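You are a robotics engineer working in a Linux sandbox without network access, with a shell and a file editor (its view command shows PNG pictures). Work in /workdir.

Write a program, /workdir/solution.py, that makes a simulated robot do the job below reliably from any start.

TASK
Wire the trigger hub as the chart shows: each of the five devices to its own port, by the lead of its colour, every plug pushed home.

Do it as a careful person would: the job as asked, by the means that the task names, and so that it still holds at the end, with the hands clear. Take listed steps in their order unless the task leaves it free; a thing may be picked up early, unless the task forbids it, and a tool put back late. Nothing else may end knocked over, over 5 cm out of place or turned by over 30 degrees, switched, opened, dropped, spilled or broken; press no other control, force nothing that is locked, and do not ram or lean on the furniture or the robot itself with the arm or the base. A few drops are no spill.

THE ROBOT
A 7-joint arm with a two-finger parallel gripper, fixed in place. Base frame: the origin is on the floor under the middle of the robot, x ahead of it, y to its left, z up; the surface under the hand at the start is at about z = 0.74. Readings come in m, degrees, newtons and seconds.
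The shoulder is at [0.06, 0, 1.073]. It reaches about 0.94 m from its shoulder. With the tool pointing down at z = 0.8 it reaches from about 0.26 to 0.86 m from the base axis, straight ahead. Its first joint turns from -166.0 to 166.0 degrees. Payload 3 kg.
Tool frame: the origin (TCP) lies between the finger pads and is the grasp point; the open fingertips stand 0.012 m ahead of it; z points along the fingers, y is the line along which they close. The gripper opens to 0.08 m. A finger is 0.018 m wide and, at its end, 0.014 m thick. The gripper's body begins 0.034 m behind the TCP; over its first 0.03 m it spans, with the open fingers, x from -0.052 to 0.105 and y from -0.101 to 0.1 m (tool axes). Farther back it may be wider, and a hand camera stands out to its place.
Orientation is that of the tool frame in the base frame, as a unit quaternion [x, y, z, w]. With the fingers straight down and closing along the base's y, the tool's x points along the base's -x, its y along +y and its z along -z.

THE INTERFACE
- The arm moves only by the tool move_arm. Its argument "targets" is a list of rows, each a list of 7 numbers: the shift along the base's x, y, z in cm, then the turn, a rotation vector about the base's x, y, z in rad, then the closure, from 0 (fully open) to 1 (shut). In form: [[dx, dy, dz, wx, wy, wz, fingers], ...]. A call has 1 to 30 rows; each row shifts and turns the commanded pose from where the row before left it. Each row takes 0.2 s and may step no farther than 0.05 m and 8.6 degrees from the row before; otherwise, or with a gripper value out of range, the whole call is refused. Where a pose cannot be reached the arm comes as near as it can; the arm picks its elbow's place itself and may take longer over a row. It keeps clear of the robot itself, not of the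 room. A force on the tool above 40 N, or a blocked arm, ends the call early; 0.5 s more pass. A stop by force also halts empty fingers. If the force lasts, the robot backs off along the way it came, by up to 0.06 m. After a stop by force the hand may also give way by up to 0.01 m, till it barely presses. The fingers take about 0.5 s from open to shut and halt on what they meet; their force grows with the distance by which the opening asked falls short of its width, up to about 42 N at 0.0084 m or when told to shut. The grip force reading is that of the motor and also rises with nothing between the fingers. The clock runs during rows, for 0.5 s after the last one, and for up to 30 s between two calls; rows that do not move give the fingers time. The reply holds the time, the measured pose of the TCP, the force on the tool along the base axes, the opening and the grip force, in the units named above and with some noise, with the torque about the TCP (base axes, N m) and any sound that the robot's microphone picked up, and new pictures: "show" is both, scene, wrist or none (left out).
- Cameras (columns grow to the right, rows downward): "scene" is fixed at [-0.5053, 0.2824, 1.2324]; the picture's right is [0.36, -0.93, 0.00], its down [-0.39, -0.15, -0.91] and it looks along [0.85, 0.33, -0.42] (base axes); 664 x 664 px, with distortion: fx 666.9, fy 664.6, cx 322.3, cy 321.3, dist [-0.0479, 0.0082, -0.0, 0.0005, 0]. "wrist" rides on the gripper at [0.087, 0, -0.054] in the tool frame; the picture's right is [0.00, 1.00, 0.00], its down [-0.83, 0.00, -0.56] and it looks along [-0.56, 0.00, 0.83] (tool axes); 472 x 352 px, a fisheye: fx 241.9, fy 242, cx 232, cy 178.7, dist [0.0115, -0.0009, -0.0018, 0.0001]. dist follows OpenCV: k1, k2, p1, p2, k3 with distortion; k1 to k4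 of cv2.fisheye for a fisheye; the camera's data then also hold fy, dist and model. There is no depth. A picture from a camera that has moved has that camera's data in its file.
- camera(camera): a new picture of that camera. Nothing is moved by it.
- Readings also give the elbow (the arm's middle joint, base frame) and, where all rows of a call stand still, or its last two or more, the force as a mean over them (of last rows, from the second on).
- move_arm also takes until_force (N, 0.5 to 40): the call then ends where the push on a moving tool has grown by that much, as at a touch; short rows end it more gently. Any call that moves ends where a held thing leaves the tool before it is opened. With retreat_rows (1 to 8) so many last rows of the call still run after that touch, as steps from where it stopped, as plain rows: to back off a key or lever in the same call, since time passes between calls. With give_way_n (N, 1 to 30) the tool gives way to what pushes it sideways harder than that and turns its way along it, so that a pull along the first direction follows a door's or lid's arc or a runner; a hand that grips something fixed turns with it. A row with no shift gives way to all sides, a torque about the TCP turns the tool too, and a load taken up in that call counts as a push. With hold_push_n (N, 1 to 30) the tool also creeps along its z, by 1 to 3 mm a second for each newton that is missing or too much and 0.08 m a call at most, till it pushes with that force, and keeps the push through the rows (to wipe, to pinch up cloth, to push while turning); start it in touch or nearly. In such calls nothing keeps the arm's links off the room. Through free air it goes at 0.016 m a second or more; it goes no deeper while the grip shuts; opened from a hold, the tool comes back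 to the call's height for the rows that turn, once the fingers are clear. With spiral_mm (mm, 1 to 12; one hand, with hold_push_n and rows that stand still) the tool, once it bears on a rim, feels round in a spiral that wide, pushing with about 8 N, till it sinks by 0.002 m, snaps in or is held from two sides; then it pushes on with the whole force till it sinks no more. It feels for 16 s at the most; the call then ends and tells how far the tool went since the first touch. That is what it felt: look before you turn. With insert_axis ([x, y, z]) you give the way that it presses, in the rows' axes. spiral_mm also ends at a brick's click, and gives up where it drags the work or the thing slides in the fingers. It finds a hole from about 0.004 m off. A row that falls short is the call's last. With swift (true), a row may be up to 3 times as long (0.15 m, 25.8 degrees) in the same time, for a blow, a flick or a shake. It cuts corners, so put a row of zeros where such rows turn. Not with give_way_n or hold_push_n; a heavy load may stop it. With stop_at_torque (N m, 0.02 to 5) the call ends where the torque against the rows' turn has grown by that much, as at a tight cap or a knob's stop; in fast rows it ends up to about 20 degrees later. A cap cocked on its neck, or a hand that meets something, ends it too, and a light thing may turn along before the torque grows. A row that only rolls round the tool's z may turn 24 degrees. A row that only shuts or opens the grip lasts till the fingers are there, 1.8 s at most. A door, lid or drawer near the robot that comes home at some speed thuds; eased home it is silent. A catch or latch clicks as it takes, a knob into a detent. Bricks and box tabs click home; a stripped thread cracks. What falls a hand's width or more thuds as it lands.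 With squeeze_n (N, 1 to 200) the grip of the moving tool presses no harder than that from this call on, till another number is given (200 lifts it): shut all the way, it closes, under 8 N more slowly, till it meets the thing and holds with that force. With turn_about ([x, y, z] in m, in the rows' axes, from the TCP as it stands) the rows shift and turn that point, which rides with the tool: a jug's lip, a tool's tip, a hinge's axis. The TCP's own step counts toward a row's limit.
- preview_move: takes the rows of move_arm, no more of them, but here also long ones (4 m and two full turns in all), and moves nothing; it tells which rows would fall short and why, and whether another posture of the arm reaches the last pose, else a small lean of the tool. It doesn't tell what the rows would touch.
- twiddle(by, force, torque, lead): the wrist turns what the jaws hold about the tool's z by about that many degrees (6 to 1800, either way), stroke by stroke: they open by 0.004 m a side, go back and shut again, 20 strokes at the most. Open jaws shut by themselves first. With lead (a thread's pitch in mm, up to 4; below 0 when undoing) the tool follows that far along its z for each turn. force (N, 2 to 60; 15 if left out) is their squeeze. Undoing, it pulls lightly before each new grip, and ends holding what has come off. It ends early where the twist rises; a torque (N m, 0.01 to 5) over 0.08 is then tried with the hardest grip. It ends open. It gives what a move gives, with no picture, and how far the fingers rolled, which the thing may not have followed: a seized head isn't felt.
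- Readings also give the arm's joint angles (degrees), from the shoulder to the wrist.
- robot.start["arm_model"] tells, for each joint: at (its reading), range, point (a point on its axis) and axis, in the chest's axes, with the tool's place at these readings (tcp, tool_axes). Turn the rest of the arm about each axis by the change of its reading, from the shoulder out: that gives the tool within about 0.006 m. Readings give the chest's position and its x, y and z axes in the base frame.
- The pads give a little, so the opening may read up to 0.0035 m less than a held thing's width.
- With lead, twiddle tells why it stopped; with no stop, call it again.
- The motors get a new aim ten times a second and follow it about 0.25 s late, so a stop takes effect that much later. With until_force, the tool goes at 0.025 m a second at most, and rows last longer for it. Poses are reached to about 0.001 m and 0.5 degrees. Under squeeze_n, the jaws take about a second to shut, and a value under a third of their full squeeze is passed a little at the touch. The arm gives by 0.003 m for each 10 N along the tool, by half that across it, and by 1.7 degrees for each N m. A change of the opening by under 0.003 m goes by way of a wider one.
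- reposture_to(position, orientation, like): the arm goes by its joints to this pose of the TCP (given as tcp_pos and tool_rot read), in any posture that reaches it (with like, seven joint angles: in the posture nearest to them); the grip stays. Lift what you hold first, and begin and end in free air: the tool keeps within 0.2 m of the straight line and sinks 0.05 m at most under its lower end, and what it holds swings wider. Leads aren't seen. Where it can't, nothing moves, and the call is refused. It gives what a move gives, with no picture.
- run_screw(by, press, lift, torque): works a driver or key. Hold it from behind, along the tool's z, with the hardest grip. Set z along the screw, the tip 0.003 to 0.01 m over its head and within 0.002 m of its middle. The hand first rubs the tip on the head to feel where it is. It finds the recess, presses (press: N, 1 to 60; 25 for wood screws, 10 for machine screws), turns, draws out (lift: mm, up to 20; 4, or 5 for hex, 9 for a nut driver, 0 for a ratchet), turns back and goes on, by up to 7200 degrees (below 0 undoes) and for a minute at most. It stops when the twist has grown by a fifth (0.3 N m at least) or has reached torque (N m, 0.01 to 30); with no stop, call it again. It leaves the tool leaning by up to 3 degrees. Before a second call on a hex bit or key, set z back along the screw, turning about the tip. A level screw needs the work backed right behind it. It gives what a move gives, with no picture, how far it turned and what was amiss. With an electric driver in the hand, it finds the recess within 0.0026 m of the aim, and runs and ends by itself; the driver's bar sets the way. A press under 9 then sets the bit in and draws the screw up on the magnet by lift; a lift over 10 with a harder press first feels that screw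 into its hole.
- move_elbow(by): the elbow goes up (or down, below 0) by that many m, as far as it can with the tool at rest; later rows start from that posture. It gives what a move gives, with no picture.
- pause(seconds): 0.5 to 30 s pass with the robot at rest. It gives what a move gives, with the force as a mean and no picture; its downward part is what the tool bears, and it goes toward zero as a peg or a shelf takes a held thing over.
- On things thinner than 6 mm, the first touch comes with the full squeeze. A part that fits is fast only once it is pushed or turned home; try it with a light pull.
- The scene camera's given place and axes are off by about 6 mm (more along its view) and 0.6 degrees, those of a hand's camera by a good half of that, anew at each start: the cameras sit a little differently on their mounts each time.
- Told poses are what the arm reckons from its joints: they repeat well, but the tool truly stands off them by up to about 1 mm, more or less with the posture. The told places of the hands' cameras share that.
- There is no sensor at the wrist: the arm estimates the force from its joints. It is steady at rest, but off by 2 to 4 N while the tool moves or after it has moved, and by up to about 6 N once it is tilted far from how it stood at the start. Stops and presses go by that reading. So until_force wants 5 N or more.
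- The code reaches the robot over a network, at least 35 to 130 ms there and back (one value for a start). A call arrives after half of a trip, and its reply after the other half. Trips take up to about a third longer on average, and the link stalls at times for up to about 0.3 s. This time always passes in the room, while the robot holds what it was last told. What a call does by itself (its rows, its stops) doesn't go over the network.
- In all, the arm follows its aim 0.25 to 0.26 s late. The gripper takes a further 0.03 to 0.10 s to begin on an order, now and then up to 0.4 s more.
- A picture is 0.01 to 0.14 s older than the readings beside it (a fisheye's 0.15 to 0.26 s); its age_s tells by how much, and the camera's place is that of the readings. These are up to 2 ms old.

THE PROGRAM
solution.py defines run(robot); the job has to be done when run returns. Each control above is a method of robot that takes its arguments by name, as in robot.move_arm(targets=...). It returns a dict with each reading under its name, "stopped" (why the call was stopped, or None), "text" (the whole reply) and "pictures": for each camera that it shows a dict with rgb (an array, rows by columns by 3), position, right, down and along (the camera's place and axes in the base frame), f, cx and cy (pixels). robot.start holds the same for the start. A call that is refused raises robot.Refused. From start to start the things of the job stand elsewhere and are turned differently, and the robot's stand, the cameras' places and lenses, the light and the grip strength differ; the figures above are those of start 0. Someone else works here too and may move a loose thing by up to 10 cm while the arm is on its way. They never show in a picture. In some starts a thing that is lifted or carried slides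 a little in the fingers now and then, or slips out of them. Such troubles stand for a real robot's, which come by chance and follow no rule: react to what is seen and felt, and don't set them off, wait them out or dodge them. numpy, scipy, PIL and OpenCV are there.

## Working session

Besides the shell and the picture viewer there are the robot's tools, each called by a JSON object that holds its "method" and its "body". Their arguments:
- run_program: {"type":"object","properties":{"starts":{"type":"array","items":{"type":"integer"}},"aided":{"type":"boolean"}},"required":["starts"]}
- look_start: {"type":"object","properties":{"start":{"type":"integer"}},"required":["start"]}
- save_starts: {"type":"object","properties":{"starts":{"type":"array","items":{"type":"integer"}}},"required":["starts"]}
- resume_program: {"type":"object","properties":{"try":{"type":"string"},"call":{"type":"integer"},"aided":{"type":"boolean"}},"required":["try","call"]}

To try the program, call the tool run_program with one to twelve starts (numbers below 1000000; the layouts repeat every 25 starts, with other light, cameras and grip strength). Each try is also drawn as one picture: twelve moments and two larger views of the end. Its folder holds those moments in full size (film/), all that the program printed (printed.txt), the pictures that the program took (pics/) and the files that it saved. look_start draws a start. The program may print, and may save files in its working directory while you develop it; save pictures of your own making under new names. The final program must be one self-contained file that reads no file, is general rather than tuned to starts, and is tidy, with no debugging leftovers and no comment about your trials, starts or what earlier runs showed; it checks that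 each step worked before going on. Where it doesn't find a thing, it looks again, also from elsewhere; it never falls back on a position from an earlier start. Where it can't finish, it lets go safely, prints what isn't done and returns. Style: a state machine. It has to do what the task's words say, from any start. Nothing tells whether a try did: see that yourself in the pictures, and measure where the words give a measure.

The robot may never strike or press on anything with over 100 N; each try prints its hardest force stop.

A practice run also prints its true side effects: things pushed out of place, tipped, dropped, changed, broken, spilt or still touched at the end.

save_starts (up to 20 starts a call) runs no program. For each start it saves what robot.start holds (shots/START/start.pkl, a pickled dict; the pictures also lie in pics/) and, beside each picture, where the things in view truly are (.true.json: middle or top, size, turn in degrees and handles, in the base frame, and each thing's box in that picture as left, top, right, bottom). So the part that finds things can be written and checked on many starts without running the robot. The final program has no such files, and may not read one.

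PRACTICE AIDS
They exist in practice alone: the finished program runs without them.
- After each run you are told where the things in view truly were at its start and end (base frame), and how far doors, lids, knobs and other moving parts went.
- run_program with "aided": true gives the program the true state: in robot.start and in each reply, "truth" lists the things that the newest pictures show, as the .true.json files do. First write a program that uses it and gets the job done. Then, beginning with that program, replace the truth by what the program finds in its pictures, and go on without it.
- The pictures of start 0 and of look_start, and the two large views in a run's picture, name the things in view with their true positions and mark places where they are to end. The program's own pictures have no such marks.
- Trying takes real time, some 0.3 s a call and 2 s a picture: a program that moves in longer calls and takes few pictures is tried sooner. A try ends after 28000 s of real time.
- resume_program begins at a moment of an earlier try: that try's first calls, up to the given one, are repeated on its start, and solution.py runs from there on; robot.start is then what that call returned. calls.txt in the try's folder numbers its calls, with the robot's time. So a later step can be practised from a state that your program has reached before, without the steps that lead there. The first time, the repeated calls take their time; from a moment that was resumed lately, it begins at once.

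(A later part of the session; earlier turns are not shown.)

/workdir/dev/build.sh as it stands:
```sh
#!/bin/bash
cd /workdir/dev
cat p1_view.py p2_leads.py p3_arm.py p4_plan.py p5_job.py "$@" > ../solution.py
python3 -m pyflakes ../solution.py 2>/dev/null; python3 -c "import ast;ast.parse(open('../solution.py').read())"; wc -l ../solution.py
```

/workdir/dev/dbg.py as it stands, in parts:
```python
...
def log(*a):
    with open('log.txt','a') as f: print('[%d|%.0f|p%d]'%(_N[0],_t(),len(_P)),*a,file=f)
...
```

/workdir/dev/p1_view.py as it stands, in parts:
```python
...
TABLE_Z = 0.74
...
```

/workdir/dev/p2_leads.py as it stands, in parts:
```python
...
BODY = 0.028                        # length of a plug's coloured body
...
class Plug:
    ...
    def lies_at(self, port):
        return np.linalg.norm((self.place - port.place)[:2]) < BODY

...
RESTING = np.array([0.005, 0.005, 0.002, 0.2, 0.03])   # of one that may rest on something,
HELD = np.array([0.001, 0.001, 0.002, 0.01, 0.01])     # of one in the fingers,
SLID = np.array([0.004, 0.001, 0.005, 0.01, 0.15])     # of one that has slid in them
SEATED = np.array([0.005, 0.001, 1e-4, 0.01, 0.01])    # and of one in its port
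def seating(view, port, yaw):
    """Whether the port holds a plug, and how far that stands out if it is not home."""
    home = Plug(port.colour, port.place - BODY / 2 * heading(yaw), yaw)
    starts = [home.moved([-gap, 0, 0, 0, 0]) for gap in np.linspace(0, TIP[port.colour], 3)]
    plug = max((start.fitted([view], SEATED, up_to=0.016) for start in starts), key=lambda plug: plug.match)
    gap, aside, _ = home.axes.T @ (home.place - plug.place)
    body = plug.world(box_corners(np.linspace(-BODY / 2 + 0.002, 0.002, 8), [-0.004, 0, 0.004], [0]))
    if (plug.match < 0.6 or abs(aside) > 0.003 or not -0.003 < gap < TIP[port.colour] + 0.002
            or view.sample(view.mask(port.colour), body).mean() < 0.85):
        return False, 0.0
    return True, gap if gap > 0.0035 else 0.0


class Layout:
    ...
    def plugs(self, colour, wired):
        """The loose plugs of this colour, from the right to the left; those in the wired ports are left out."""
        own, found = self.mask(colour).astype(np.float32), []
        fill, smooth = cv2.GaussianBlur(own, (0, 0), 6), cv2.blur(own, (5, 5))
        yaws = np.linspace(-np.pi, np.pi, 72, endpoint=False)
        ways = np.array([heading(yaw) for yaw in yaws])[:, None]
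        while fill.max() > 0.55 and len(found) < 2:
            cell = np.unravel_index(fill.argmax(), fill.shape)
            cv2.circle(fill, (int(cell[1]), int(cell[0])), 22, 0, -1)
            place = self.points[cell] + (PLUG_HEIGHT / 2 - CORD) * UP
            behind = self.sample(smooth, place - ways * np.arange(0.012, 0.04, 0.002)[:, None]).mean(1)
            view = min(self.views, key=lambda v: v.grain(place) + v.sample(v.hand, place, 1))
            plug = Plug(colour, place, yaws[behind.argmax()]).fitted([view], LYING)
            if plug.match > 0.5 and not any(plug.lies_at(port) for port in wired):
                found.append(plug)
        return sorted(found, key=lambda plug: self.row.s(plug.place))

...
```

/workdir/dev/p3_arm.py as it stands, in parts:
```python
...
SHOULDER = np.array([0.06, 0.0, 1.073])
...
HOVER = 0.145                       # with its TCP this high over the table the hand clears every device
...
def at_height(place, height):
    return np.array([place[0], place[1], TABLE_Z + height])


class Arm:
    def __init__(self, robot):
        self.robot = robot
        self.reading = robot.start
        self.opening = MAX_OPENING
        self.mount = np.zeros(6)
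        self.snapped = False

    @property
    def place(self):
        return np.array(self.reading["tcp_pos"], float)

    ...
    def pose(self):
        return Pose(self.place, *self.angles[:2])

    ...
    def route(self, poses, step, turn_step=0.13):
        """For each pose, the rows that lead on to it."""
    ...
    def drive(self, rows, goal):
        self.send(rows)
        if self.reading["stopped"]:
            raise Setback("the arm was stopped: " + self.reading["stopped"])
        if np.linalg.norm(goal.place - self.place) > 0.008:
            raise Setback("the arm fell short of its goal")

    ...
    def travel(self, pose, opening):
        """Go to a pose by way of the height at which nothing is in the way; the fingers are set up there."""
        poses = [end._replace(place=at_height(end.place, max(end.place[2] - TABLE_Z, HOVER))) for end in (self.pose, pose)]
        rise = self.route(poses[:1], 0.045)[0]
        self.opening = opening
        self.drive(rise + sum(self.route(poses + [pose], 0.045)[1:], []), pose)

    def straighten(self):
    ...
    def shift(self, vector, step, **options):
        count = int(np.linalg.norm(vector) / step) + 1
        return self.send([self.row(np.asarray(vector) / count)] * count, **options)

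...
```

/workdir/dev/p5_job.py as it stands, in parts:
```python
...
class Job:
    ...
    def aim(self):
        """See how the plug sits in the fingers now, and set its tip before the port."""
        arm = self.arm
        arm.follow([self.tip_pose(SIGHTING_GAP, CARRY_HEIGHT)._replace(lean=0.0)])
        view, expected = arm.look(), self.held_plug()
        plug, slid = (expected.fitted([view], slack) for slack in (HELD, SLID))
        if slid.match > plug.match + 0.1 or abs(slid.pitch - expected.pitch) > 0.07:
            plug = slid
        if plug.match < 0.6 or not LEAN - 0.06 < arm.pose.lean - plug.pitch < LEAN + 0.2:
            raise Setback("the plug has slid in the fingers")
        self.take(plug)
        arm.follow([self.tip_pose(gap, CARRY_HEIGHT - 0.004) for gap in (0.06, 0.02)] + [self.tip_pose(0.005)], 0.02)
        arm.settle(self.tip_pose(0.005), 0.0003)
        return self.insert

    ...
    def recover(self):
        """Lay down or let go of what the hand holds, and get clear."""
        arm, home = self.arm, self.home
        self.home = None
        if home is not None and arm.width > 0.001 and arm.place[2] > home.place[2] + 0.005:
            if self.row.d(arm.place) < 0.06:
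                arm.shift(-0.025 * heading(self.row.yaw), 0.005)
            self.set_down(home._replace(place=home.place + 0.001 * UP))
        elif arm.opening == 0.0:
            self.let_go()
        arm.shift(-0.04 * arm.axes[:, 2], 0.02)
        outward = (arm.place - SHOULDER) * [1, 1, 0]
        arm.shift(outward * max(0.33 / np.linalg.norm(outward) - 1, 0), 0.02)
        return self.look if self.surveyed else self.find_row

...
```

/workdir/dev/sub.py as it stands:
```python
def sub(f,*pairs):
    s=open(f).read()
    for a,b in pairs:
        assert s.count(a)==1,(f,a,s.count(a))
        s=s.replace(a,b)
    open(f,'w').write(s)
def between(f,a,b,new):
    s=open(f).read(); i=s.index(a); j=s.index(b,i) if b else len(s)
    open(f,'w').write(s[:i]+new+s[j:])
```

View /workdir/tmp/m.png

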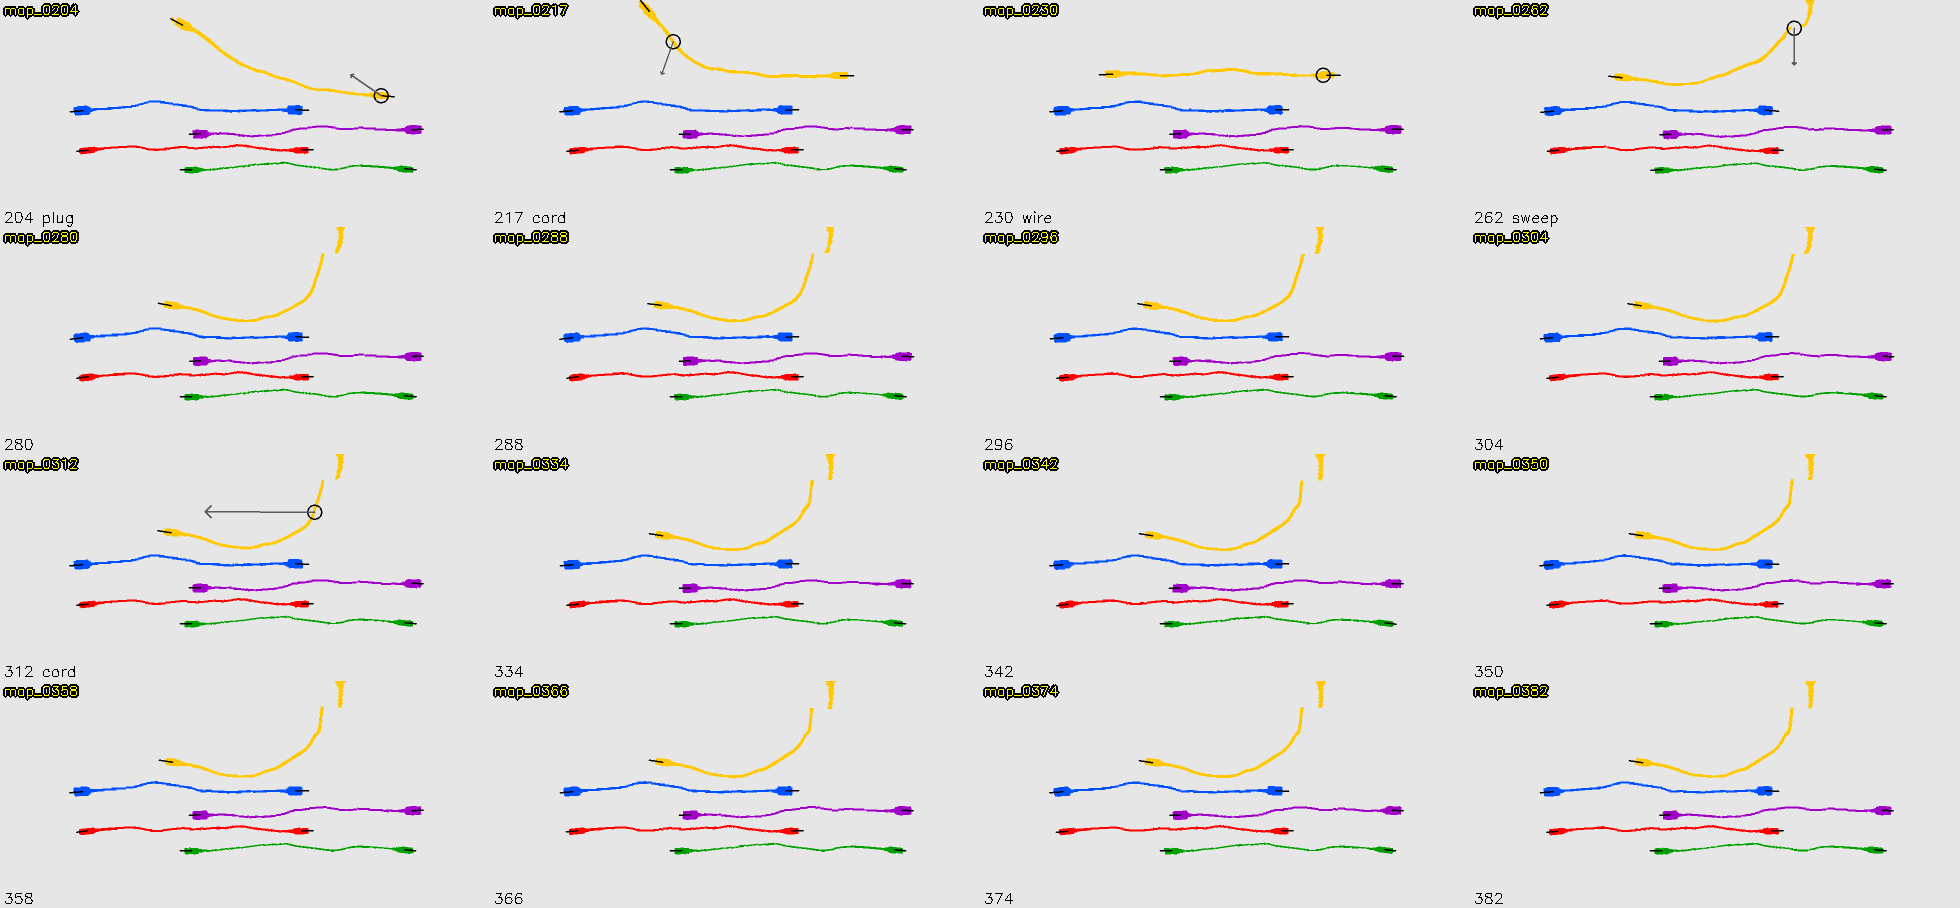

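```bash
cd /workdir && cat > dev/stats.py <<'E'
import sys,re,glob
for run in sys.argv[1:]:
    L=open(run+'/log.txt').read().split('\n'); print('==',run)
    seats=[]
    for i,l in enumerate(L):
        if "['HELD']" in l:
            m=re.search(r"HELD'\] (\w+) m=(\S+) d (\[.*?\]) \S+ (\S+) err (\[.*?\]) yaw (\S+) pitch (\S+) tilt (\S+) .*prior err (\[.*?\])",l)
            n=re.search(r"SLID'\] (\w+) m=(\S+) d (\[.*?\]) \S+ (\S+) err (\[.*?\])",L[i+1])
            if m and n: print(l.split(']')[0],m[1],'H m',m[2],'d',m[3],'err',m[5],'| S m',n[2],'d',n[3],n[4],'| tilt',m[8],'prior',m[9])
            elif not m: print(l[:70],'|',L[i+1][15:75])
        if '] insert' in l:
            sp=any('spiral' in x for x in L[i-2:i]); nx=[x for x in L[i:i+3] if 'seat' in x]
            print('      ',l.split('] ',1)[1][11:],'SPIRAL' if sp else '',nx[0].split('seat')[1] if nx else '')
        if 'RAISED' in l: print('   !!',l[:150])
E
python3 dev/stats.py runs/011_start{0,1,3,8} | grep -v "not where"; grep -h straighten runs/011_start1/log.txt | cut -c1-200 | head -20; grep -B3 "look RAISED" runs/011_start1/log.txt | cut -c1-300
```

```text
== runs/011_start0
[243|410|p63 yellow H m 0.77 d [-0.4 -0.7 -0.7] err [-0.4  0.3 -0.4] | S m 1.00 d [-5.1 -0.4  0.5] -3.4 | tilt 65 prior [-0.   1.   0.3]
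       yellow port of the device snap True gap 3.8 -> release   m=1.00 [ 0.7  0.4 -0. ]
   !! [271|463|p69] relay RAISED Setback('the arm was stopped: stopped in row 8: the force on the tool passed its limit at 45 N (the readings are from after
[417|771|p123 blue H m 0.84 d [-0.1  0.  -0.1] err [ 0.6  0.7 -0.2] | S m 0.92 d [-1.4  0.   0.2] -1.8 | tilt 66 prior [ 0.7  0.6 -0.2]
       blue port of the hub snap True gap -1.7 -> release   m=1.00 [-0.3 -1.3 -0. ]
[445|818|p129 blue H m 0.92 d [ 0.9 -0.3 -0.3] err [-1.   0.4 -0.7] | S m 1.00 d [ 2.7 -0.3 -0.5] -2.8 | tilt 65 prior [-1.9  0.7 -0.4]
       blue port of the device snap True gap -0.0 -> release   m=1.00 [-0.2 -1.1 -0. ]
[470|862|p135 red H m 1.00 d [-0.1  0.  -2.7] err [ 0.3  0.3 -1. ] | S m 1.00 d [-1.2  0.  -2.3] -2.0 | tilt 67 prior [0.3 0.3 1.7]
       red port of the hub snap True gap -1.5 -> release   m=1.00 [ 0.6 -0.9 -0. ]
[498|909|p141 red H m 1.00 d [-0.2 -0.3 -0.7] err [-1.4 -0.4 -1.4] | S m 1.00 d [-2.6 -0.3 -0.1] -2.7 | tilt 65 prior [-1.2 -0.1 -0.6]
       red port of the device snap True gap -0.4 -> release   m=1.00 [ 0.8 -0.3 -0. ]
[528|963|p149 purple H m 0.98 d [ 1.1 -0.4 -0.1] err [ 2.1  0.2 -0.9] | S m 0.96 d [ 4.2 -0.4 -0.5] -1.0 | tilt 60 prior [ 0.9  0.7 -0.9]
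       purple port of the device snap True gap -2.7 -> release   m=1.00 [ 0.6  0.  -0. ]
[558|1014|p157 purple H m 0.80 d [ 0.5 -0.3 -0.8] err [-1.2 -0.3 -1.4] | S m 0.94 d [ 2.1 -0.3 -0.8] -2.6 | tilt 66 prior [-1.7  0.  -0.6]
       purple port of the hub snap True gap -2.2 -> release   m=1.00 [ 0.  -0.7 -0. ]
[589|1068|p165 green H m 0.95 d [ 0.1 -0.2 -1.3] err [ 0.9  0.4 -1.7] | S m 1.00 d [-0.1 -0.2 -1. ] -3.0 | tilt 66 prior [ 0.7  0.7 -0.5]
       green port of the device snap True gap -1.7 -> release SPIRAL  m=1.00 [ 0.8  0.  -0. ]
[619|1122|p173 green H m 0.91 d [ 0.1 -0.6 -1.3] err [ 0.3 -0.5 -1.5] | S m 0.91 d [ 0.1 -0.6 -1.3] -1.9 | tilt 65 prior [ 0.2  0.1 -0.2]
       green port of the hub snap True gap -1.4 -> release   m=1.00 [ 0.8 -0.5 -0. ]
== runs/011_start1
   !! [61|96|p22] look RAISED Setback('the arm fell short of its goal')
[269|457|p69 yellow H m 0.86 d [-0.3  0.5  0.1] err [-1.   1.4  0.2] | S m 1.00 d [-3.3  0.7  0.7] -2.3 | tilt 66 prior [-0.7  1.   0.2]
       yellow port of the device snap True gap 3.5 -> release   m=1.00 [1.2 0.1 0. ]
   !! [352|620|p93] sweep RAISED Setback('the fingers came down on something')
[416|730|p115 blue H m 0.92 d [ 0.   0.3 -0.1] err [-1.   0.6  0.5] | S m 0.96 d [ 1.5  0.2 -0.4] 1.6 | tilt 70 prior [-1.1  0.3  0.5]
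       blue port of the hub snap True gap 0.9 -> release   m=1.00 [ 0.4  0.1 -0. ]
[441|777|p121 blue H m 0.86 d [ 0.4  0.6 -0.2] err [ 0.5  0.7 -0.1] | S m 0.88 d [ 0.3  0.7 -0.1] -1.9 | tilt 65 prior [0.1 0.1 0.1]
       blue port of the device snap True gap -1.6 -> release   m=0.96 [ 0.3  0.  -0. ]
[469|826|p127 purple H m 0.80 d [ 0.8  0.4 -0.6] err [ 0.9  0.9 -1.3] | S m 0.98 d [ 2.6  0.4 -0.7] -2.6 | tilt 65 prior [ 0.1  0.4 -0.7]
       purple port of the device snap True gap -2.9 -> release   m=0.96 [ 0.9  0.9 -0. ]
[496|873|p133 purple H m 0.92 d [ 0.3  0.6 -0.6] err [ 1.1  1.  -0.8] | S m 0.94 d [ 0.3  0.6 -0.4] -2.5 | tilt 65 prior [ 0.8  0.4 -0.2]
       purple port of the hub snap True gap -1.1 -> release   m=0.96 [ 1.4 -0.2 -0. ]
[521|916|p139 red H m 1.00 d [0.1 0.5 0.1] err [-0.5  1.4 -0.2] | S m 1.00 d [-1.   0.6  0.4] -2.3 | tilt 66 prior [-0.6  0.9 -0.3]
       red port of the hub snap True gap 1.0 -> release   m=1.00 [0.7 0.4 0. ]
[547|966|p145 red H m 0.88 d [-0.1  0.4 -0.9] err [ 1.1  1.  -0.9] | S m 1.00 d [-3.3  0.6 -0.1] -3.1 | tilt 65 prior [ 1.2  0.6 -0.1]
       red port of the device snap True gap 2.0 -> release   m=1.00 [ 1.2 -0.2 -0. ]
[578|1020|p153 green H m 0.88 d [ 0.4  0.5 -0.3] err [ 0.2  0.6 -0.8] | S m 0.91 d [ 1.5  0.6 -0.2] -2.6 | tilt 65 prior [-0.3  0.1 -0.6]
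       green port of the device snap True gap -0.7 -> release   m=1.00 [2.  0.9 0. ]
[610|1075|p161 green H m 0.80 d [-0.   0.7 -2. ] err [ 0.5  0.5 -1.1] | S m 0.82 d [ 0.7  0.6 -2. ] 2.4 | tilt 71 prior [ 0.6 -0.1  0.9]
       green port of the hub snap True gap -0.8 -> release   m=0.92 [ 0.9 -0.6 -0. ]
== runs/011_start3
[252|414|p63 yellow H m 0.91 d [-0.4  0.6 -0.5] err [-0.7  0.7  0.2] | S m 1.00 d [-3.8  0.4  0.2] -2.4 | tilt 66 prior [-0.3  0.1  0.7]
       yellow port of the device snap True gap 0.9 -> release   m=1.00 [ 1.  -0.5  0. ]
[383|698|p105 yellow H m 0.93 d [-0.6  0.3 -0.4] err [-0.9  1.   0.2] | S m 1.00 d [-3.9  0.2  0.4] -2.3 | tilt 66 prior [-0.3  0.7  0.6]
       yellow port of the device snap True gap 1.4 -> release   m=1.00 [ 0.9 -0.1  0. ]
[419|769|p115 blue H m 0.92 d [ 0.3  0.7 -0.2] err [-0.2  1.4 -0.1] | S m 0.96 d [-0.   0.7 -0.2] -2.4 | tilt 65 prior [-0.5  0.7  0.2]
       blue port of the hub snap True gap 0.3 -> release   m=0.96 [-0.4 -1.6 -0. ]
[447|817|p121 blue H m 0.84 d [ 0.6  0.8 -0.8] err [ 0.2  1.5 -0.1] | S m 0.94 d [ 0.6  0.7 -0.8] -1.9 | tilt 65 prior [-0.4  0.7  0.7]
       blue port of the device snap True gap 0.7 -> release   m=0.96 [-1.  -1.8 -0. ]
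[474|862|p127 purple H m 0.98 d [0.8 0.8 0.4] err [0.9 0.7 0. ] | S m 1.00 d [2.5 0.8 0.1] -0.6 | tilt 67 prior [ 0.1 -0.1 -0.4]
       purple port of the device snap True gap 0.1 -> release   m=0.96 [ 0.7  0.2 -0. ]
[501|907|p133 purple H m 0.94 d [ 0.7  0.2 -0. ] err [ 0.8  1.4 -0.3] | S m 0.96 d [ 2.2  0.2 -0.3] -0.5 | tilt 66 prior [ 0.1  1.2 -0.2]
       purple port of the hub snap True gap -0.2 -> release   m=0.75 [-0.8 -1.3 -0. ]
[528|952|p139 red H m 0.95 d [-0.6  0.4 -0.4] err [ 0.5  1.3 -0.6] | S m 1.00 d [-4.   0.2  0.3] -2.0 | tilt 66 prior [ 1.1  1.  -0.2]
       red port of the hub snap True gap 0.2 -> release   m=1.00 [ 0.1 -1.6 -0. ]
[556|1000|p145 red H m 1.00 d [-0.3  0.8  0.1] err [-0.4  2.1 -0.9] | S m 1.00 d [-2.7  0.7  0.5] -1.8 | tilt 66 prior [-0.1  1.3 -1. ]
       red port of the device snap True gap 0.7 -> release   m=1.00 [ 0.2 -1.6 -0. ]
[588|1056|p153 green H m 0.93 d [ 0.2  0.8 -0.5] err [ 1.1  1.1 -0.5] | S m 0.95 d [ 0.2  0.8 -0.4] -2.7 | tilt 65 prior [0.9 0.3 0. ]
       green port of the device snap True gap -0.0 -> release   m=1.00 [ 1.  -0.1 -0. ]
[620|1109|p161 green H m 0.86 d [ 0.4  0.9 -0.7] err [ 0.2  1.5 -0.5] | S m 0.91 d [ 1.2  0.9 -0.7] -2.8 | tilt 65 prior [-0.2  0.7  0.2]
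       green port of the hub snap True gap 0.6 -> release   m=1.00 [ 4.1 -1.3 -0. ]
== runs/011_start8
[243|425|p63 yellow H m 0.93 d [-0.5  0.7 -1. ] err [-1.3  0.5 -1.1] | S m 1.00 d [-5.1  0.4  0.1] -3.0 | tilt 65 prior [-0.8 -0.1 -0.1]
       yellow port of the device snap True gap -0.4 -> release   m=1.00 [ 0.  -0.8 -0. ]
   !! [320|576|p90] relay RAISED Setback('the arm was stopped: stopped in row 10: the force on the tool passed its limit at 43 N (the readings are from afte
[398|726|p123 blue H m 0.88 d [ 0.2  0.6 -0.5] err [-1.6  0.7 -0.7] | S m 0.96 d [ 0.   0.6 -0.5] -1.6 | tilt 67 prior [-1.8  0.1 -0.2]
       blue port of the hub snap True gap -0.9 -> release   m=1.00 [-0.8 -2.  -0. ]
[419|770|p129 blue H m 0.85 d [ 0.2  0.7 -0.6] err [-1.2  0.4 -0.8] | S m 0.87 d [-0.7  0.7 -0.5] -2.6 | tilt 66 prior [-1.5 -0.3 -0.2]
       blue port of the device snap True gap -1.3 -> release   m=1.00 [-0.3 -0.4 -0. ]
[445|816|p135 purple H m 0.94 d [ 0.3  0.7 -0.6] err [-0.6  0.4 -1. ] | S m 0.98 d [ 1.   0.7 -0.7] -0.7 | tilt 67 prior [-1.  -0.4 -0.4]
       purple port of the device snap True gap -0.9 -> release   m=1.00 [-0.4 -0.9 -0. ]
[470|864|p141 purple H m 0.92 d [ 0.4  0.6 -0.4] err [-1.3  0.8 -1.4] | S m 0.96 d [ 1.   0.6 -0.4] -1.6 | tilt 66 prior [-1.7  0.2 -0.9]
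       purple port of the hub snap True gap -0.8 -> release   m=0.96 [-0.1 -0.8 -0. ]
[498|910|p147 red H m 0.93 d [-0.2  0.9 -1.4] err [-0.5  1.1 -1.2] | S m 1.00 d [-3.6  0.7 -0.6] -3.1 | tilt 64 prior [-0.4  0.3  0.2]
       red port of the hub snap True gap -1.3 -> release   m=1.00 [-0.3 -1.3 -0. ]
[523|958|p153 red H m 0.91 d [-0.2  0.4 -1.3] err [-1.4  1.2 -2.1] | S m 1.00 d [-2.5  0.3 -0.6] -3.1 | tilt 64 prior [-1.1  0.8 -0.8]
       red port of the device snap True gap -0.8 -> release   m=1.00 [0.4 0.4 0. ]
[552|1014|p161 green H m 0.89 d [ 0.3  0.7 -1.1] err [-0.6  0.1 -2. ] | S m 0.88 d [ 0.6  0.7 -1.1] -2.5 | tilt 65 prior [-1.  -0.6 -0.9]
       green port of the device snap True gap -1.1 -> release   m=1.00 [-0.1  0.3 -0. ]
[582|1070|p169 green H m 0.86 d [ 0.2  0.6 -1. ] err [-0.2  0.5 -1.6] | S m 0.86 d [ 0.5  0.6 -0.9] -1.5 | tilt 66 prior [-0.4 -0.1 -0.6]
       green port of the hub snap True gap -1.0 -> release   m=1.00 [0.5 0.3 0. ]
[37|55|p18]    straighten [94.4, -14.1, -125.7, 117.8, -21.6, 70.3, -20.5] -> [-28.5, 8.5, -5.6, 118.3, -9.8, 67.6, -29.4] 4.6s [ 0. -0.  0.]
[68|112|p24]    straighten [-147.9, -22.6, 109.1, 118.2, 11.5, 67.9, -45.8] -> [-29.0, 8.5, -5.3, 118.3, -9.2, 67.5, -30.0] 4.5s [ 0.     0.    -0.001]
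[95|162|p30]    straighten [-27.2, -7.7, 32.3, 136.3, 5.8, 67.4, 1.2] -> [4.4, -6.5, 1.2, 136.4, 1.9, 67.1, 4.6] 2.2s [ 0.  0. -0.]
[148|251|p42]    straighten [-8.7, 9.5, -26.4, 118.2, -5.6, 67.5, -32.3] -> [-27.3, 8.7, -7.1, 118.0, -8.8, 67.8, -29.9] 1.8s [ 0.001 -0.     0.   ]
[176|298|p48]    straighten [-24.3, -7.7, 29.4, 136.3, 5.5, 67.5, 1.4] -> [2.2, -6.7, 3.3, 136.4, 2.2, 67.3, 4.3] 2.1s [0.    0.001 0.   ]
[201|343|p54]    straighten [1.9, 10.4, -37.3, 118.4, -4.2, 67.0, -33.5] -> [-28.8, 8.5, -5.3, 118.2, -9.8, 67.7, -29.3] 2.2s [ 0. -0.  0.]
[284|488|p72]    straighten [-111.6, 13.8, 118.5, 136.3, -10.0, 67.7, 14.8] -> [0.9, -6.4, 4.7, 136.3, 2.2, 67.1, 4.5] 4.6s [0. 0. 0.]
[359|632|p95]    straighten [9.4, 11.8, -45.5, 118.3, -1.4, 67.1, -35.8] -> [-28.2, 8.6, -6.3, 118.0, -8.8, 67.9, -30.3] 2.2s [ 0. -0.  0.]
[394|692|p108]    straighten [-6.4, 9.8, -28.6, 118.1, -5.7, 67.5, -32.2] -> [-28.3, 8.5, -5.7, 118.1, -9.7, 67.8, -29.1] 1.8s [0.001 0.001 0.001]
[405|713|p112]    straighten [-7.9, 9.4, -27.0, 118.3, -6.0, 67.4, -32.1] -> [-24.1, 8.6, -10.2, 118.1, -8.7, 67.8, -30.0] 1.7s [0. 0. 0.]
[431|760|p118]    straighten [-103.8, 29.9, 77.3, 116.3, -36.8, 77.8, -9.1] -> [-34.6, 8.3, 0.6, 118.5, -10.3, 67.7, -28.8] 3.5s [-0.  0.  0.]
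[456|806|p124]    straighten [17.1, 13.8, -53.6, 118.3, 1.0, 67.1, -37.5] -> [-28.4, 8.6, -5.8, 118.0, -9.6, 67.9, -29.6] 2.4s [0.001 0.    0.   ]
[484|853|p130]    straighten [-29.8, -8.2, 34.9, 136.4, 6.2, 67.3, 1.0] -> [4.3, -6.6, 1.4, 136.4, 1.7, 67.1, 4.8] 2.2s [0.    0.001 0.   ]
[536|945|p142]    straighten [-102.7, 27.5, 75.4, 116.3, -34.4, 76.7, -11.3] -> [-28.3, 8.3, -5.9, 118.3, -9.2, 67.7, -29.9] 3.5s [0. 0. 0.]
[593|1048|p156]    straighten [-63.9, -17.6, 67.4, 136.0, 17.5, 69.5, -8.8] -> [3.3, -6.5, 2.1, 136.4, 2.1, 67.1, 4.2] 3.1s [ 0.  0. -0.]
[55|87|p22]    send {'until_force': 10} (0.070,0.247) h=0.0140 F [-0.4  0.5  0.8] w 0.0211 []
[59|93|p22]    send {'until_force': 8} (0.095,0.345) h=0.0147 F [0.4 0.5 1.2] w 0.0116 []
[61|96|p22]    send {} (0.095,0.346) h=0.0553 F [0.1 0.1 1. ] w 0.0196 ['out of reach, approached as far as the arm can: row 2 (row 2: joint 4 at its end (1 is at the shoulder); short by 0.043 m and 0.0 degrees)']
[61|96|p22] look RAISED Setback('the arm fell short of its goal')
```

```bash
cd /workdir/dev && python3 - <<'E'
from sub import *
sub('p2_leads.py',
('''            if plug.match > 0.5 and not any(plug.lies_at(port) for port in wired):
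''','''            if plug.match > 0.5 and np.linalg.norm(plug.place - place) < BODY / 2 and not any(map(plug.lies_at, wired)):
'''),
('gap if gap > 0.0035 else 0.0','gap if gap > 0.002 else 0.0'),
('not -0.003 < gap <','not -0.006 < gap <'),
('HELD = np.array([0.001, 0.001, 0.002, 0.01, 0.01]) ','HELD = np.array([0.001, 0.001, 0.001, 0.01, 0.01]) '),
('SLID = np.array([0.004, 0.001, 0.005, 0.01, 0.15]) ','SLID = np.array([0.002, 0.001, 0.005, 0.01, 0.15]) '))
sub('p5_job.py',
('''        if slid.match > plug.match + 0.1 or abs(slid.pitch - expected.pitch) > 0.07:
''','''        if plug.match < 0.65 or not -0.11 < slid.pitch - expected.pitch < 0.05:
'''),
('''        outward = (arm.place - SHOULDER) * [1, 1, 0]
        arm.shift(outward * max(0.33 / np.linalg.norm(outward) - 1, 0), 0.02)
''','''        arm.shift(off_base(arm.place) - arm.place, 0.02)
'''))
sub('p3_arm.py',
('''class Arm:''','''def off_base(place):
    """The nearest place that leaves the arm room to rise."""
    outward = (place - SHOULDER) * [1, 1, 0]
    return place + outward * max(0.34 / np.linalg.norm(outward) - 1, 0)


class Arm:'''),
('''        poses = [end._replace(place=at_height(end.place, max(end.place[2] - TABLE_Z, HOVER))) for end in (self.pose, pose)]
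        rise = self.route(poses[:1], 0.045)[0]
        self.opening = opening
        self.drive(rise + sum(self.route(poses + [pose], 0.045)[1:], []), pose)
''','''        poses = [self.pose._replace(place=at_height(self.place, max(self.place[2] - TABLE_Z, 0.035)))]
        poses += [end._replace(place=at_height(off_base(end.place), max(end.place[2] - TABLE_Z, HOVER)))
                  for end in (self.pose, pose)]
        rise = sum(self.route(poses[:2], 0.045), [])
        self.opening = opening
        self.drive(rise + sum(self.route(poses + [pose], 0.045)[2:], []), pose)
'''))
E
./build.sh dbg.py
```

```text
1303 ../solution.py
```

{"method": "run_program", "body": {"starts": [0,1,2,4,5,6,7,9], "aided": true}}

```text
start 0: the program ran to its end; ended at 1293 s after 715 calls; force stops 1, the hardest at 49 N; side effects: none; picture: runs/012_start0/film.png
truly, at the start (base frame, m): blue lead middle [0.148, 0.669, 0.743]; blue plug middle [-0.066, 0.685, 0.746], turned 85.0 degrees; blue plug middle [0.363, 0.653, 0.746], turned -93.0 degrees; red lead middle [0.297, 0.616, 0.745]; red plug middle [0.083, 0.617, 0.746], turned -92.0 degrees; red plug middle [0.511, 0.632, 0.746], turned 95.0 degrees; yellow lead middle [0.231, 0.68, 0.743]; yellow plug middle [0.446, 0.665, 0.746], turned -93.0 degrees; yellow plug middle [0.017, 0.709, 0.746], turned 79.0 degrees; green lead middle [0.344, 0.506, 0.743]; green plug middle [0.557, 0.494, 0.746], turned -93.0 degrees; green plug middle [0.13, 0.519, 0.746], turned 87.0 degrees; purple lead middle [0.19, 0.576, 0.743]; purple plug middle [0.403, 0.59, 0.746], turned -84.0 degrees; purple plug middle [-0.022, 0.563, 0.746], turned 89.0 degrees
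truly, at the end (base frame, m): blue lead middle [0.073, 0.621, 0.754]; blue plug middle [-0.055, 0.717, 0.772], turned 0.0 degrees; blue plug middle [0.193, 0.717, 0.772], turned 0.0 degrees; red lead middle [0.106, 0.604, 0.761]; red plug middle [0.05, 0.716, 0.772], turned 179.0 degrees; red plug middle [0.151, 0.716, 0.772], turned 180.0 degrees; yellow lead middle [0.266, 0.591, 0.75]; yellow plug middle [0.062, 0.552, 0.747], turned 100.0 degrees; yellow plug middle [0.405, 0.718, 0.772], turned 0.0 degrees; green lead middle [0.406, 0.608, 0.756]; green plug middle [0.48, 0.716, 0.772], turned 0.0 degrees; green plug middle [0.319, 0.716, 0.772], turned 0.0 degrees; purple lead middle [0.417, 0.629, 0.756]; purple plug middle [0.56, 0.715, 0.772], turned -1.0 degrees; purple plug middle [0.277, 0.715, 0.771], turned 1.0 degrees; wiring chart middle [0.235, 0.928, 0.873], turned 0.0 degrees
relay: the arm was stopped: stopped in row 8: the force on the tool passed its limit at 49 N (the readings are from after the stop); the commanded pose is now the measured one
sweep: the yellow lead is not where it was
sweep: the yellow lead is not where it was
sweep: the yellow lead is not where it was
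sweep: the yellow lead is not where it was
Not wired at both ends: yellow
time 1293.4 effort {'green': 4, 'purple': 4, 'red': 4, 'blue': 6, 'yellow': 16} setbacks 5

start 1: the program ran to its end; ended at 1226 s after 686 calls; force stops 1, the hardest at 49 N; side effects: none; picture: runs/012_start1/film.png
truly, at the start (base frame, m): blue lead middle [0.61, -0.072, 0.743]; blue plug middle [0.617, 0.143, 0.746], turned -2.0 degrees; blue plug middle [0.6, -0.287, 0.746], turned 178.0 degrees; red lead middle [0.506, -0.038, 0.743]; red plug middle [0.49, 0.175, 0.746], turned 4.0 degrees; red plug middle [0.522, -0.251, 0.746], turned -176.0 degrees; yellow lead middle [0.644, -0.196, 0.743]; yellow plug middle [0.647, -0.412, 0.746], turned -179.0 degrees; yellow plug middle [0.641, 0.02, 0.746], turned 1.0 degrees; green lead middle [0.458, -0.19, 0.743]; green plug middle [0.488, -0.402, 0.746], turned -172.0 degrees; green plug middle [0.429, 0.022, 0.746], turned 8.0 degrees; purple lead middle [0.555, -0.211, 0.743]; purple plug middle [0.572, -0.423, 0.746], turned -175.0 degrees; purple plug middle [0.536, 0.002, 0.746], turned 5.0 degrees
truly, at the end (base frame, m): blue lead middle [0.57, 0.028, 0.754]; blue plug middle [0.667, 0.155, 0.772], turned -90.0 degrees; blue plug middle [0.667, -0.093, 0.772], turned -90.0 degrees; red lead middle [0.554, 0.001, 0.755]; red plug middle [0.666, 0.05, 0.772], turned -90.0 degrees; red plug middle [0.666, -0.051, 0.772], turned -90.0 degrees; yellow lead middle [0.548, -0.184, 0.749]; yellow plug middle [0.668, -0.305, 0.772], turned -83.0 degrees; yellow plug middle [0.594, -0.007, 0.747], turned -48.0 degrees; green lead middle [0.557, -0.305, 0.755]; green plug middle [0.666, -0.38,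 0.772], turned -90.0 degrees; green plug middle [0.666, -0.219, 0.772], turned -90.0 degrees; purple lead middle [0.579, -0.317, 0.757]; purple plug middle [0.665, -0.46, 0.771], turned -90.0 degrees; purple plug middle [0.665, -0.177, 0.771], turned -90.0 degrees; wiring chart middle [0.87, -0.188, 0.873], turned -89.0 degrees
relay: the arm was stopped: stopped in row 11: the force on the tool passed its limit at 49 N (the readings are from after the stop); the commanded pose is now the measured one
relay: the yellow lead is not where it was
sweep: the yellow lead is not where it was
Not wired at both ends: yellow
time 1226.0 effort {'green': 4, 'red': 4, 'purple': 5, 'blue': 6, 'yellow': 16} setbacks 3

start 2: the program ran to its end; ended at 1352 s after 701 calls; force stops 2, the hardest at 50 N; side effects: none; picture: runs/012_start2/film.png
truly, at the start (base frame, m): blue lead middle [0.614, -0.104, 0.743]; blue plug middle [0.636, 0.11, 0.746], turned -6.0 degrees; blue plug middle [0.59, -0.319, 0.746], turned 174.0 degrees; red lead middle [0.5, -0.137, 0.743]; red plug middle [0.473, 0.075, 0.746], turned 7.0 degrees; red plug middle [0.527, -0.349, 0.746], turned -173.0 degrees; yellow lead middle [0.61, -0.311, 0.743]; yellow plug middle [0.61, -0.527, 0.746], turned -179.0 degrees; yellow plug middle [0.605, -0.095, 0.746], turned 3.0 degrees; green lead middle [0.445, -0.272, 0.743]; green plug middle [0.493, -0.48, 0.746], turned -167.0 degrees; green plug middle [0.398, -0.063, 0.746], turned 13.0 degrees; purple lead middle [0.559, -0.201, 0.743]; purple plug middle [0.557, -0.414, 0.746], turned 180.0 degrees; purple plug middle [0.559, 0.013, 0.746], turned 0.0 degrees
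truly, at the end (base frame, m): blue lead middle [0.57, -0.072, 0.755]; blue plug middle [0.667, 0.055, 0.772], turned -90.0 degrees; blue plug middle [0.667, -0.193, 0.773], turned -90.0 degrees; red lead middle [0.553, -0.099, 0.755]; red plug middle [0.666, -0.05, 0.772], turned -90.0 degrees; red plug middle [0.666, -0.151, 0.772], turned -90.0 degrees; yellow lead middle [0.513, -0.288, 0.75]; yellow plug middle [0.668, -0.405, 0.772], turned -99.0 degrees; yellow plug middle [0.417, -0.099, 0.747], turned -160.0 degrees; green lead middle [0.557, -0.406, 0.755]; green plug middle [0.665, -0.48, 0.771], turned -89.0 degrees; green plug middle [0.666, -0.319, 0.771], turned -90.0 degrees; purple lead middle [0.578, -0.418, 0.757]; purple plug middle [0.665, -0.56, 0.771], turned -90.0 degrees; purple plug middle [0.665, -0.277, 0.771], turned -89.0 degrees; wiring chart middle [0.874, -0.2, 0.873], turned -91.0 degrees
relay: the arm was stopped: stopped in row 8: the force on the tool passed its limit at 50 N (the readings are from after the stop); the commanded pose is now the measured one
relay: the arm was stopped: stopped in row 10: the force on the tool passed its limit at 49 N (the readings are from after the stop); the commanded pose is now the measured one
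Not wired at both ends: yellow
time 1351.7 effort {'green': 4, 'red': 4, 'purple': 4, 'yellow': 16, 'blue': 5} setbacks 2

start 4: the program ran to its end; ended at 1501 s after 832 calls; force stops 0; side effects: none; picture: runs/012_start4/film.png
truly, at the start (base frame, m): blue lead middle [0.085, 0.636, 0.743]; blue plug middle [-0.131, 0.641, 0.746], turned 89.0 degrees; blue plug middle [0.3, 0.63, 0.746], turned -91.0 degrees; red lead middle [0.097, 0.523, 0.743]; red plug middle [-0.113, 0.488, 0.746], turned 98.0 degrees; red plug middle [0.307, 0.554, 0.746], turned -83.0 degrees; yellow lead middle [0.169, 0.661, 0.743]; yellow plug middle [0.385, 0.645, 0.746], turned -94.0 degrees; yellow plug middle [-0.046, 0.675, 0.746], turned 86.0 degrees; green lead middle [0.049, 0.545, 0.744]; green plug middle [0.258, 0.503, 0.746], turned -102.0 degrees; green plug middle [-0.161, 0.578, 0.746], turned 82.0 degrees; purple lead middle [0.21, 0.584, 0.743]; purple plug middle [0.424, 0.583, 0.746], turned -90.0 degrees; purple plug middle [-0.003, 0.583, 0.746], turned 90.0 degrees
truly, at the end (base frame, m): blue lead middle [-0.022, 0.623, 0.753]; blue plug middle [-0.155, 0.717, 0.772], turned 0.0 degrees; blue plug middle [0.093, 0.717, 0.772], turned 1.0 degrees; red lead middle [0.064, 0.639, 0.762]; red plug middle [-0.049, 0.715, 0.772], turned -173.0 degrees; red plug middle [0.052, 0.716, 0.772], turned -178.0 degrees; yellow lead middle [0.255, 0.587, 0.755]; yellow plug middle [0.092, 0.599, 0.747], turned -96.0 degrees; yellow plug middle [0.305, 0.718, 0.771], turned -180.0 degrees; green lead middle [0.242, 0.637, 0.758]; green plug middle [0.378, 0.715, 0.772], turned -6.0 degrees; green plug middle [0.218, 0.714, 0.772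], turned -3.0 degrees; purple lead middle [0.316, 0.63, 0.753]; purple plug middle [0.46, 0.715, 0.771], turned -1.0 degrees; purple plug middle [0.177, 0.716, 0.772], turned 0.0 degrees; wiring chart middle [0.135, 0.924, 0.873], turned 0.0 degrees
relay: the yellow lead is not where it was
sweep: the red lead is not where it was
relay: the yellow lead is not where it was
relay: the yellow lead is not where it was
relay: the yellow lead is not where it was
relay: the yellow lead is not where it was
relay: the yellow lead is not where it was
relay: the yellow lead is not where it was
relay: the yellow lead is not where it was
Not wired at both ends: yellow
time 1501.2 effort {'yellow': 16, 'red': 11, 'green': 5, 'purple': 5, 'blue': 4} setbacks 9

start 5: the program ran to its end; ended at 1383 s after 736 calls; force stops 0; side effects: none; picture: runs/012_start5/film.png
truly, at the start (base frame, m): blue lead middle [-0.03, 0.61, 0.743]; blue plug middle [-0.244, 0.585, 0.746], turned 97.0 degrees; blue plug middle [0.185, 0.634, 0.746], turned -84.0 degrees; red lead middle [0.035, 0.516, 0.743]; red plug middle [-0.177, 0.549, 0.746], turned 81.0 degrees; red plug middle [0.245, 0.479, 0.746], turned -96.0 degrees; yellow lead middle [0.112, 0.65, 0.743]; yellow plug middle [0.328, 0.634, 0.746], turned -94.0 degrees; yellow plug middle [-0.103, 0.664, 0.746], turned 86.0 degrees; green lead middle [0.019, 0.488, 0.744]; green plug middle [0.216, 0.556, 0.746], turned -64.0 degrees; green plug middle [-0.191, 0.481, 0.746], turned 85.0 degrees; purple lead middle [0.059, 0.598, 0.743]; purple plug middle [0.272, 0.588, 0.746], turned -89.0 degrees; purple plug middle [-0.152, 0.622, 0.747], turned 79.0 degrees; wiring chart middle [0.07, 0.918, 0.873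], turned 0.0 degrees
truly, at the end (base frame, m): blue lead middle [-0.078, 0.62, 0.754]; blue plug middle [-0.205, 0.717, 0.772], turned 0.0 degrees; blue plug middle [0.043, 0.717, 0.771], turned 0.0 degrees; red lead middle [-0.034, 0.611, 0.756]; red plug middle [-0.1, 0.716, 0.772], turned 0.0 degrees; red plug middle [0.001, 0.716, 0.772], turned 0.0 degrees; yellow lead middle [0.125, 0.597, 0.751]; yellow plug middle [0.255, 0.718, 0.772], turned -180.0 degrees; yellow plug middle [-0.038, 0.49, 0.747], turned -29.0 degrees; green lead middle [0.189, 0.6, 0.748]; green plug middle [0.33, 0.715, 0.772], turned -1.0 degrees; green plug middle [-0.018, 0.57, 0.747], turned 92.0 degrees; purple lead middle [0.268, 0.628, 0.756]; purple plug middle [0.41, 0.715, 0.771], turned 0.0 degrees; purple plug middle [0.127, 0.715, 0.771], turned 0.0 degrees; wiring chart middle [0.07, 0.918, 0.873], turned 0.0 degrees
Not wired at both ends: yellow, green
time 1382.8 effort {'purple': 4, 'yellow': 16, 'red': 5, 'green': 16, 'blue': 3} setbacks 0

start 6: the program ran to its end; ended at 1251 s after 688 calls; force stops 1, the hardest at 46 N; side effects: none; picture: runs/012_start6/film.png
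truly, at the start (base frame, m): blue lead middle [0.595, -0.166, 0.743]; blue plug middle [0.583, 0.049, 0.746], turned 2.0 degrees; blue plug middle [0.617, -0.381, 0.746], turned -174.0 degrees; red lead middle [0.529, -0.17, 0.743]; red plug middle [0.533, 0.043, 0.746], turned -5.0 degrees; red plug middle [0.565, -0.379, 0.746], turned -162.0 degrees; yellow lead middle [0.629, -0.157, 0.743]; yellow plug middle [0.638, -0.373, 0.746], turned -175.0 degrees; yellow plug middle [0.627, 0.059, 0.746], turned 0.0 degrees; green lead middle [0.497, -0.336, 0.743]; green plug middle [0.533, -0.546, 0.746], turned -171.0 degrees; green plug middle [0.464, -0.125, 0.746], turned 10.0 degrees; purple lead middle [0.578, -0.348, 0.743]; purple plug middle [0.622, -0.557, 0.746], turned -168.0 degrees; purple plug middle [0.534, -0.14, 0.746], turned 12.0 degrees
truly, at the end (base frame, m): blue lead middle [0.57, -0.073, 0.755]; blue plug middle [0.667, 0.055, 0.772], turned -89.0 degrees; blue plug middle [0.667, -0.193, 0.772], turned -90.0 degrees; red lead middle [0.553, -0.1, 0.757]; red plug middle [0.666, -0.05, 0.772], turned -90.0 degrees; red plug middle [0.666, -0.151, 0.772], turned -90.0 degrees; yellow lead middle [0.545, -0.263, 0.75]; yellow plug middle [0.668, -0.405, 0.772], turned -90.0 degrees; yellow plug middle [0.519, -0.057, 0.747], turned -5.0 degrees; green lead middle [0.557, -0.406, 0.755]; green plug middle [0.665, -0.48, 0.772], turned -90.0 degrees; green plug middle [0.666, -0.319, 0.772], turned -90.0 degrees; purple lead middle [0.579, -0.417, 0.756]; purple plug middle [0.665, -0.56, 0.772], turned -90.0 degrees; purple plug middle [0.665, -0.277, 0.771], turned -90.0 degrees; wiring chart middle [0.878, -0.21, 0.873], turned -90.0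 degrees
relay: the arm was stopped: stopped in row 8: the force on the tool passed its limit at 46 N (the readings are from after the stop); the commanded pose is now the measured one
release: the arm fell short of its goal
sweep: the yellow lead is not where it was
sweep: the yellow lead is not where it was
sweep: the yellow lead is not where it was
sweep: the yellow lead is not where it was
sweep: the yellow lead is not where it was
sweep: the yellow lead is not where it was
sweep: the yellow lead is not where it was
sweep: the yellow lead is not where it was
Not wired at both ends: yellow
time 1251.0 effort {'green': 4, 'red': 4, 'purple': 5, 'blue': 7, 'yellow': 16} setbacks 10

start 7: the program ran to its end; ended at 1251 s after 687 calls; force stops 1, the hardest at 52 N; side effects: none; picture: runs/012_start7/film.png
truly, at the start (base frame, m): blue lead middle [-0.057, 0.663, 0.743]; blue plug middle [-0.27, 0.626, 0.746], turned 100.0 degrees; blue plug middle [0.155, 0.698, 0.746], turned -80.0 degrees; red lead middle [-0.003, 0.556, 0.743]; red plug middle [-0.217, 0.55, 0.746], turned 91.0 degrees; red plug middle [0.211, 0.561, 0.746], turned -89.0 degrees; yellow lead middle [0.131, 0.638, 0.744]; yellow plug middle [0.341, 0.588, 0.746], turned -103.0 degrees; yellow plug middle [-0.079, 0.689, 0.747], turned 77.0 degrees; green lead middle [0.066, 0.478, 0.743]; green plug middle [0.275, 0.524, 0.746], turned -78.0 degrees; green plug middle [-0.143, 0.433, 0.746], turned 102.0 degrees; purple lead middle [0.051, 0.615, 0.744]; purple plug middle [0.265, 0.628, 0.747], turned -90.0 degrees; purple plug middle [-0.161, 0.599, 0.746], turned 92.0 degrees
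truly, at the end (base frame, m): blue lead middle [-0.128, 0.62, 0.754]; blue plug middle [-0.255, 0.717, 0.772], turned 0.0 degrees; blue plug middle [-0.007, 0.717, 0.771], turned 0.0 degrees; red lead middle [-0.101, 0.604, 0.755]; red plug middle [-0.15, 0.716, 0.772], turned 0.0 degrees; red plug middle [-0.049, 0.716, 0.772], turned 0.0 degrees; yellow lead middle [0.08, 0.577, 0.753]; yellow plug middle [0.205, 0.718, 0.772], turned -180.0 degrees; yellow plug middle [-0.098, 0.459, 0.747], turned -58.0 degrees; green lead middle [0.205, 0.607, 0.757]; green plug middle [0.28, 0.716, 0.772], turned 0.0 degrees; green plug middle [0.119, 0.716, 0.772], turned 0.0 degrees; purple lead middle [0.216, 0.629, 0.757]; purple plug middle [0.36, 0.715, 0.772], turned 0.0 degrees; purple plug middle [0.077, 0.715, 0.772], turned 0.0 degrees; wiring chart middle [0.06, 0.924, 0.873], turned -1.0 degrees
relay: the fingers shut to 3 mm on a thing of 17 mm
aim: the plug has slid in the fingers
Not wired at both ends: yellow
time 1251.3 effort {'green': 4, 'red': 4, 'purple': 7, 'yellow': 16, 'blue': 6} setbacks 2

start 9: the program ran to its end; ended at 921 s after 531 calls; force stops 2, the hardest at 48 N; side effects: none; picture: runs/012_start9/film.png
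truly, at the start (base frame, m): blue lead middle [0.61, -0.005, 0.743]; blue plug middle [0.633, 0.21, 0.746], turned -6.0 degrees; blue plug middle [0.586, -0.219, 0.746], turned 174.0 degrees; red lead middle [0.499, -0.081, 0.743]; red plug middle [0.496, 0.133, 0.746], turned 1.0 degrees; red plug middle [0.502, -0.294, 0.746], turned -179.0 degrees; yellow lead middle [0.636, -0.177, 0.743]; yellow plug middle [0.621, -0.392, 0.746], turned 176.0 degrees; yellow plug middle [0.65, 0.039, 0.746], turned -4.0 degrees; green lead middle [0.438, -0.084, 0.743]; green plug middle [0.415, -0.296, 0.746], turned 174.0 degrees; green plug middle [0.462, 0.129, 0.746], turned -6.0 degrees; purple lead middle [0.557, -0.063, 0.743]; purple plug middle [0.54, -0.276, 0.746], turned 176.0 degrees; purple plug middle [0.573, 0.15, 0.746], turned -4.0 degrees
truly, at the end (base frame, m): blue lead middle [0.57, 0.028, 0.759]; blue plug middle [0.667, 0.155, 0.772], turned -90.0 degrees; blue plug middle [0.667, -0.093, 0.772], turned -90.0 degrees; red lead middle [0.381, -0.047, 0.743]; red plug middle [0.377, 0.167, 0.747], turned 5.0 degrees; red plug middle [0.376, -0.261, 0.746], turned 179.0 degrees; yellow lead middle [0.532, -0.181, 0.753]; yellow plug middle [0.668, -0.305, 0.772], turned -90.0 degrees; yellow plug middle [0.52, 0.016, 0.747], turned -9.0 degrees; green lead middle [0.341, -0.253, 0.743]; green plug middle [0.338, -0.466, 0.747], turned 175.0 degrees; green plug middle [0.336, -0.039, 0.747], turned 1.0 degrees; purple lead middle [0.42, -0.253, 0.743]; purple plug middle [0.417, -0.466, 0.746], turned 176.0 degrees; purple plug middle [0.415, -0.04, 0.746], turned 1.0 degrees; wiring chart middle [0.88, -0.111, 0.873], turned -89.0 degrees
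relay: the arm was stopped: stopped in row 8: the force on the tool passed its limit at 48 N (the readings are from after the stop); the commanded pose is now the measured one
sweep: the yellow lead is not where it was
sweep: the yellow lead is not where it was
relay: the arm was stopped: stopped in row 12: the force on the tool passed its limit at 45 N (the readings are from after the stop); the commanded pose is now the measured one
sweep: the yellow lead is not where it was
sweep: the yellow lead is not where it was
relay: the fingers shut to 0 mm on a thing of 4 mm
sweep: the yellow lead is not where it was
release: the arm fell short of its goal
look: the arm fell short of its goal
look: the arm fell short of its goal
look: the arm fell short of its goal
look: the arm fell short of its goal
look: the arm fell short of its goal
finish: the arm fell short of its goal
Not wired at both ends: red, yellow, green, blue, purple
time 921.2 effort {'green': 2, 'red': 2, 'purple': 2, 'blue': 6, 'yellow': 16} setbacks 14
```

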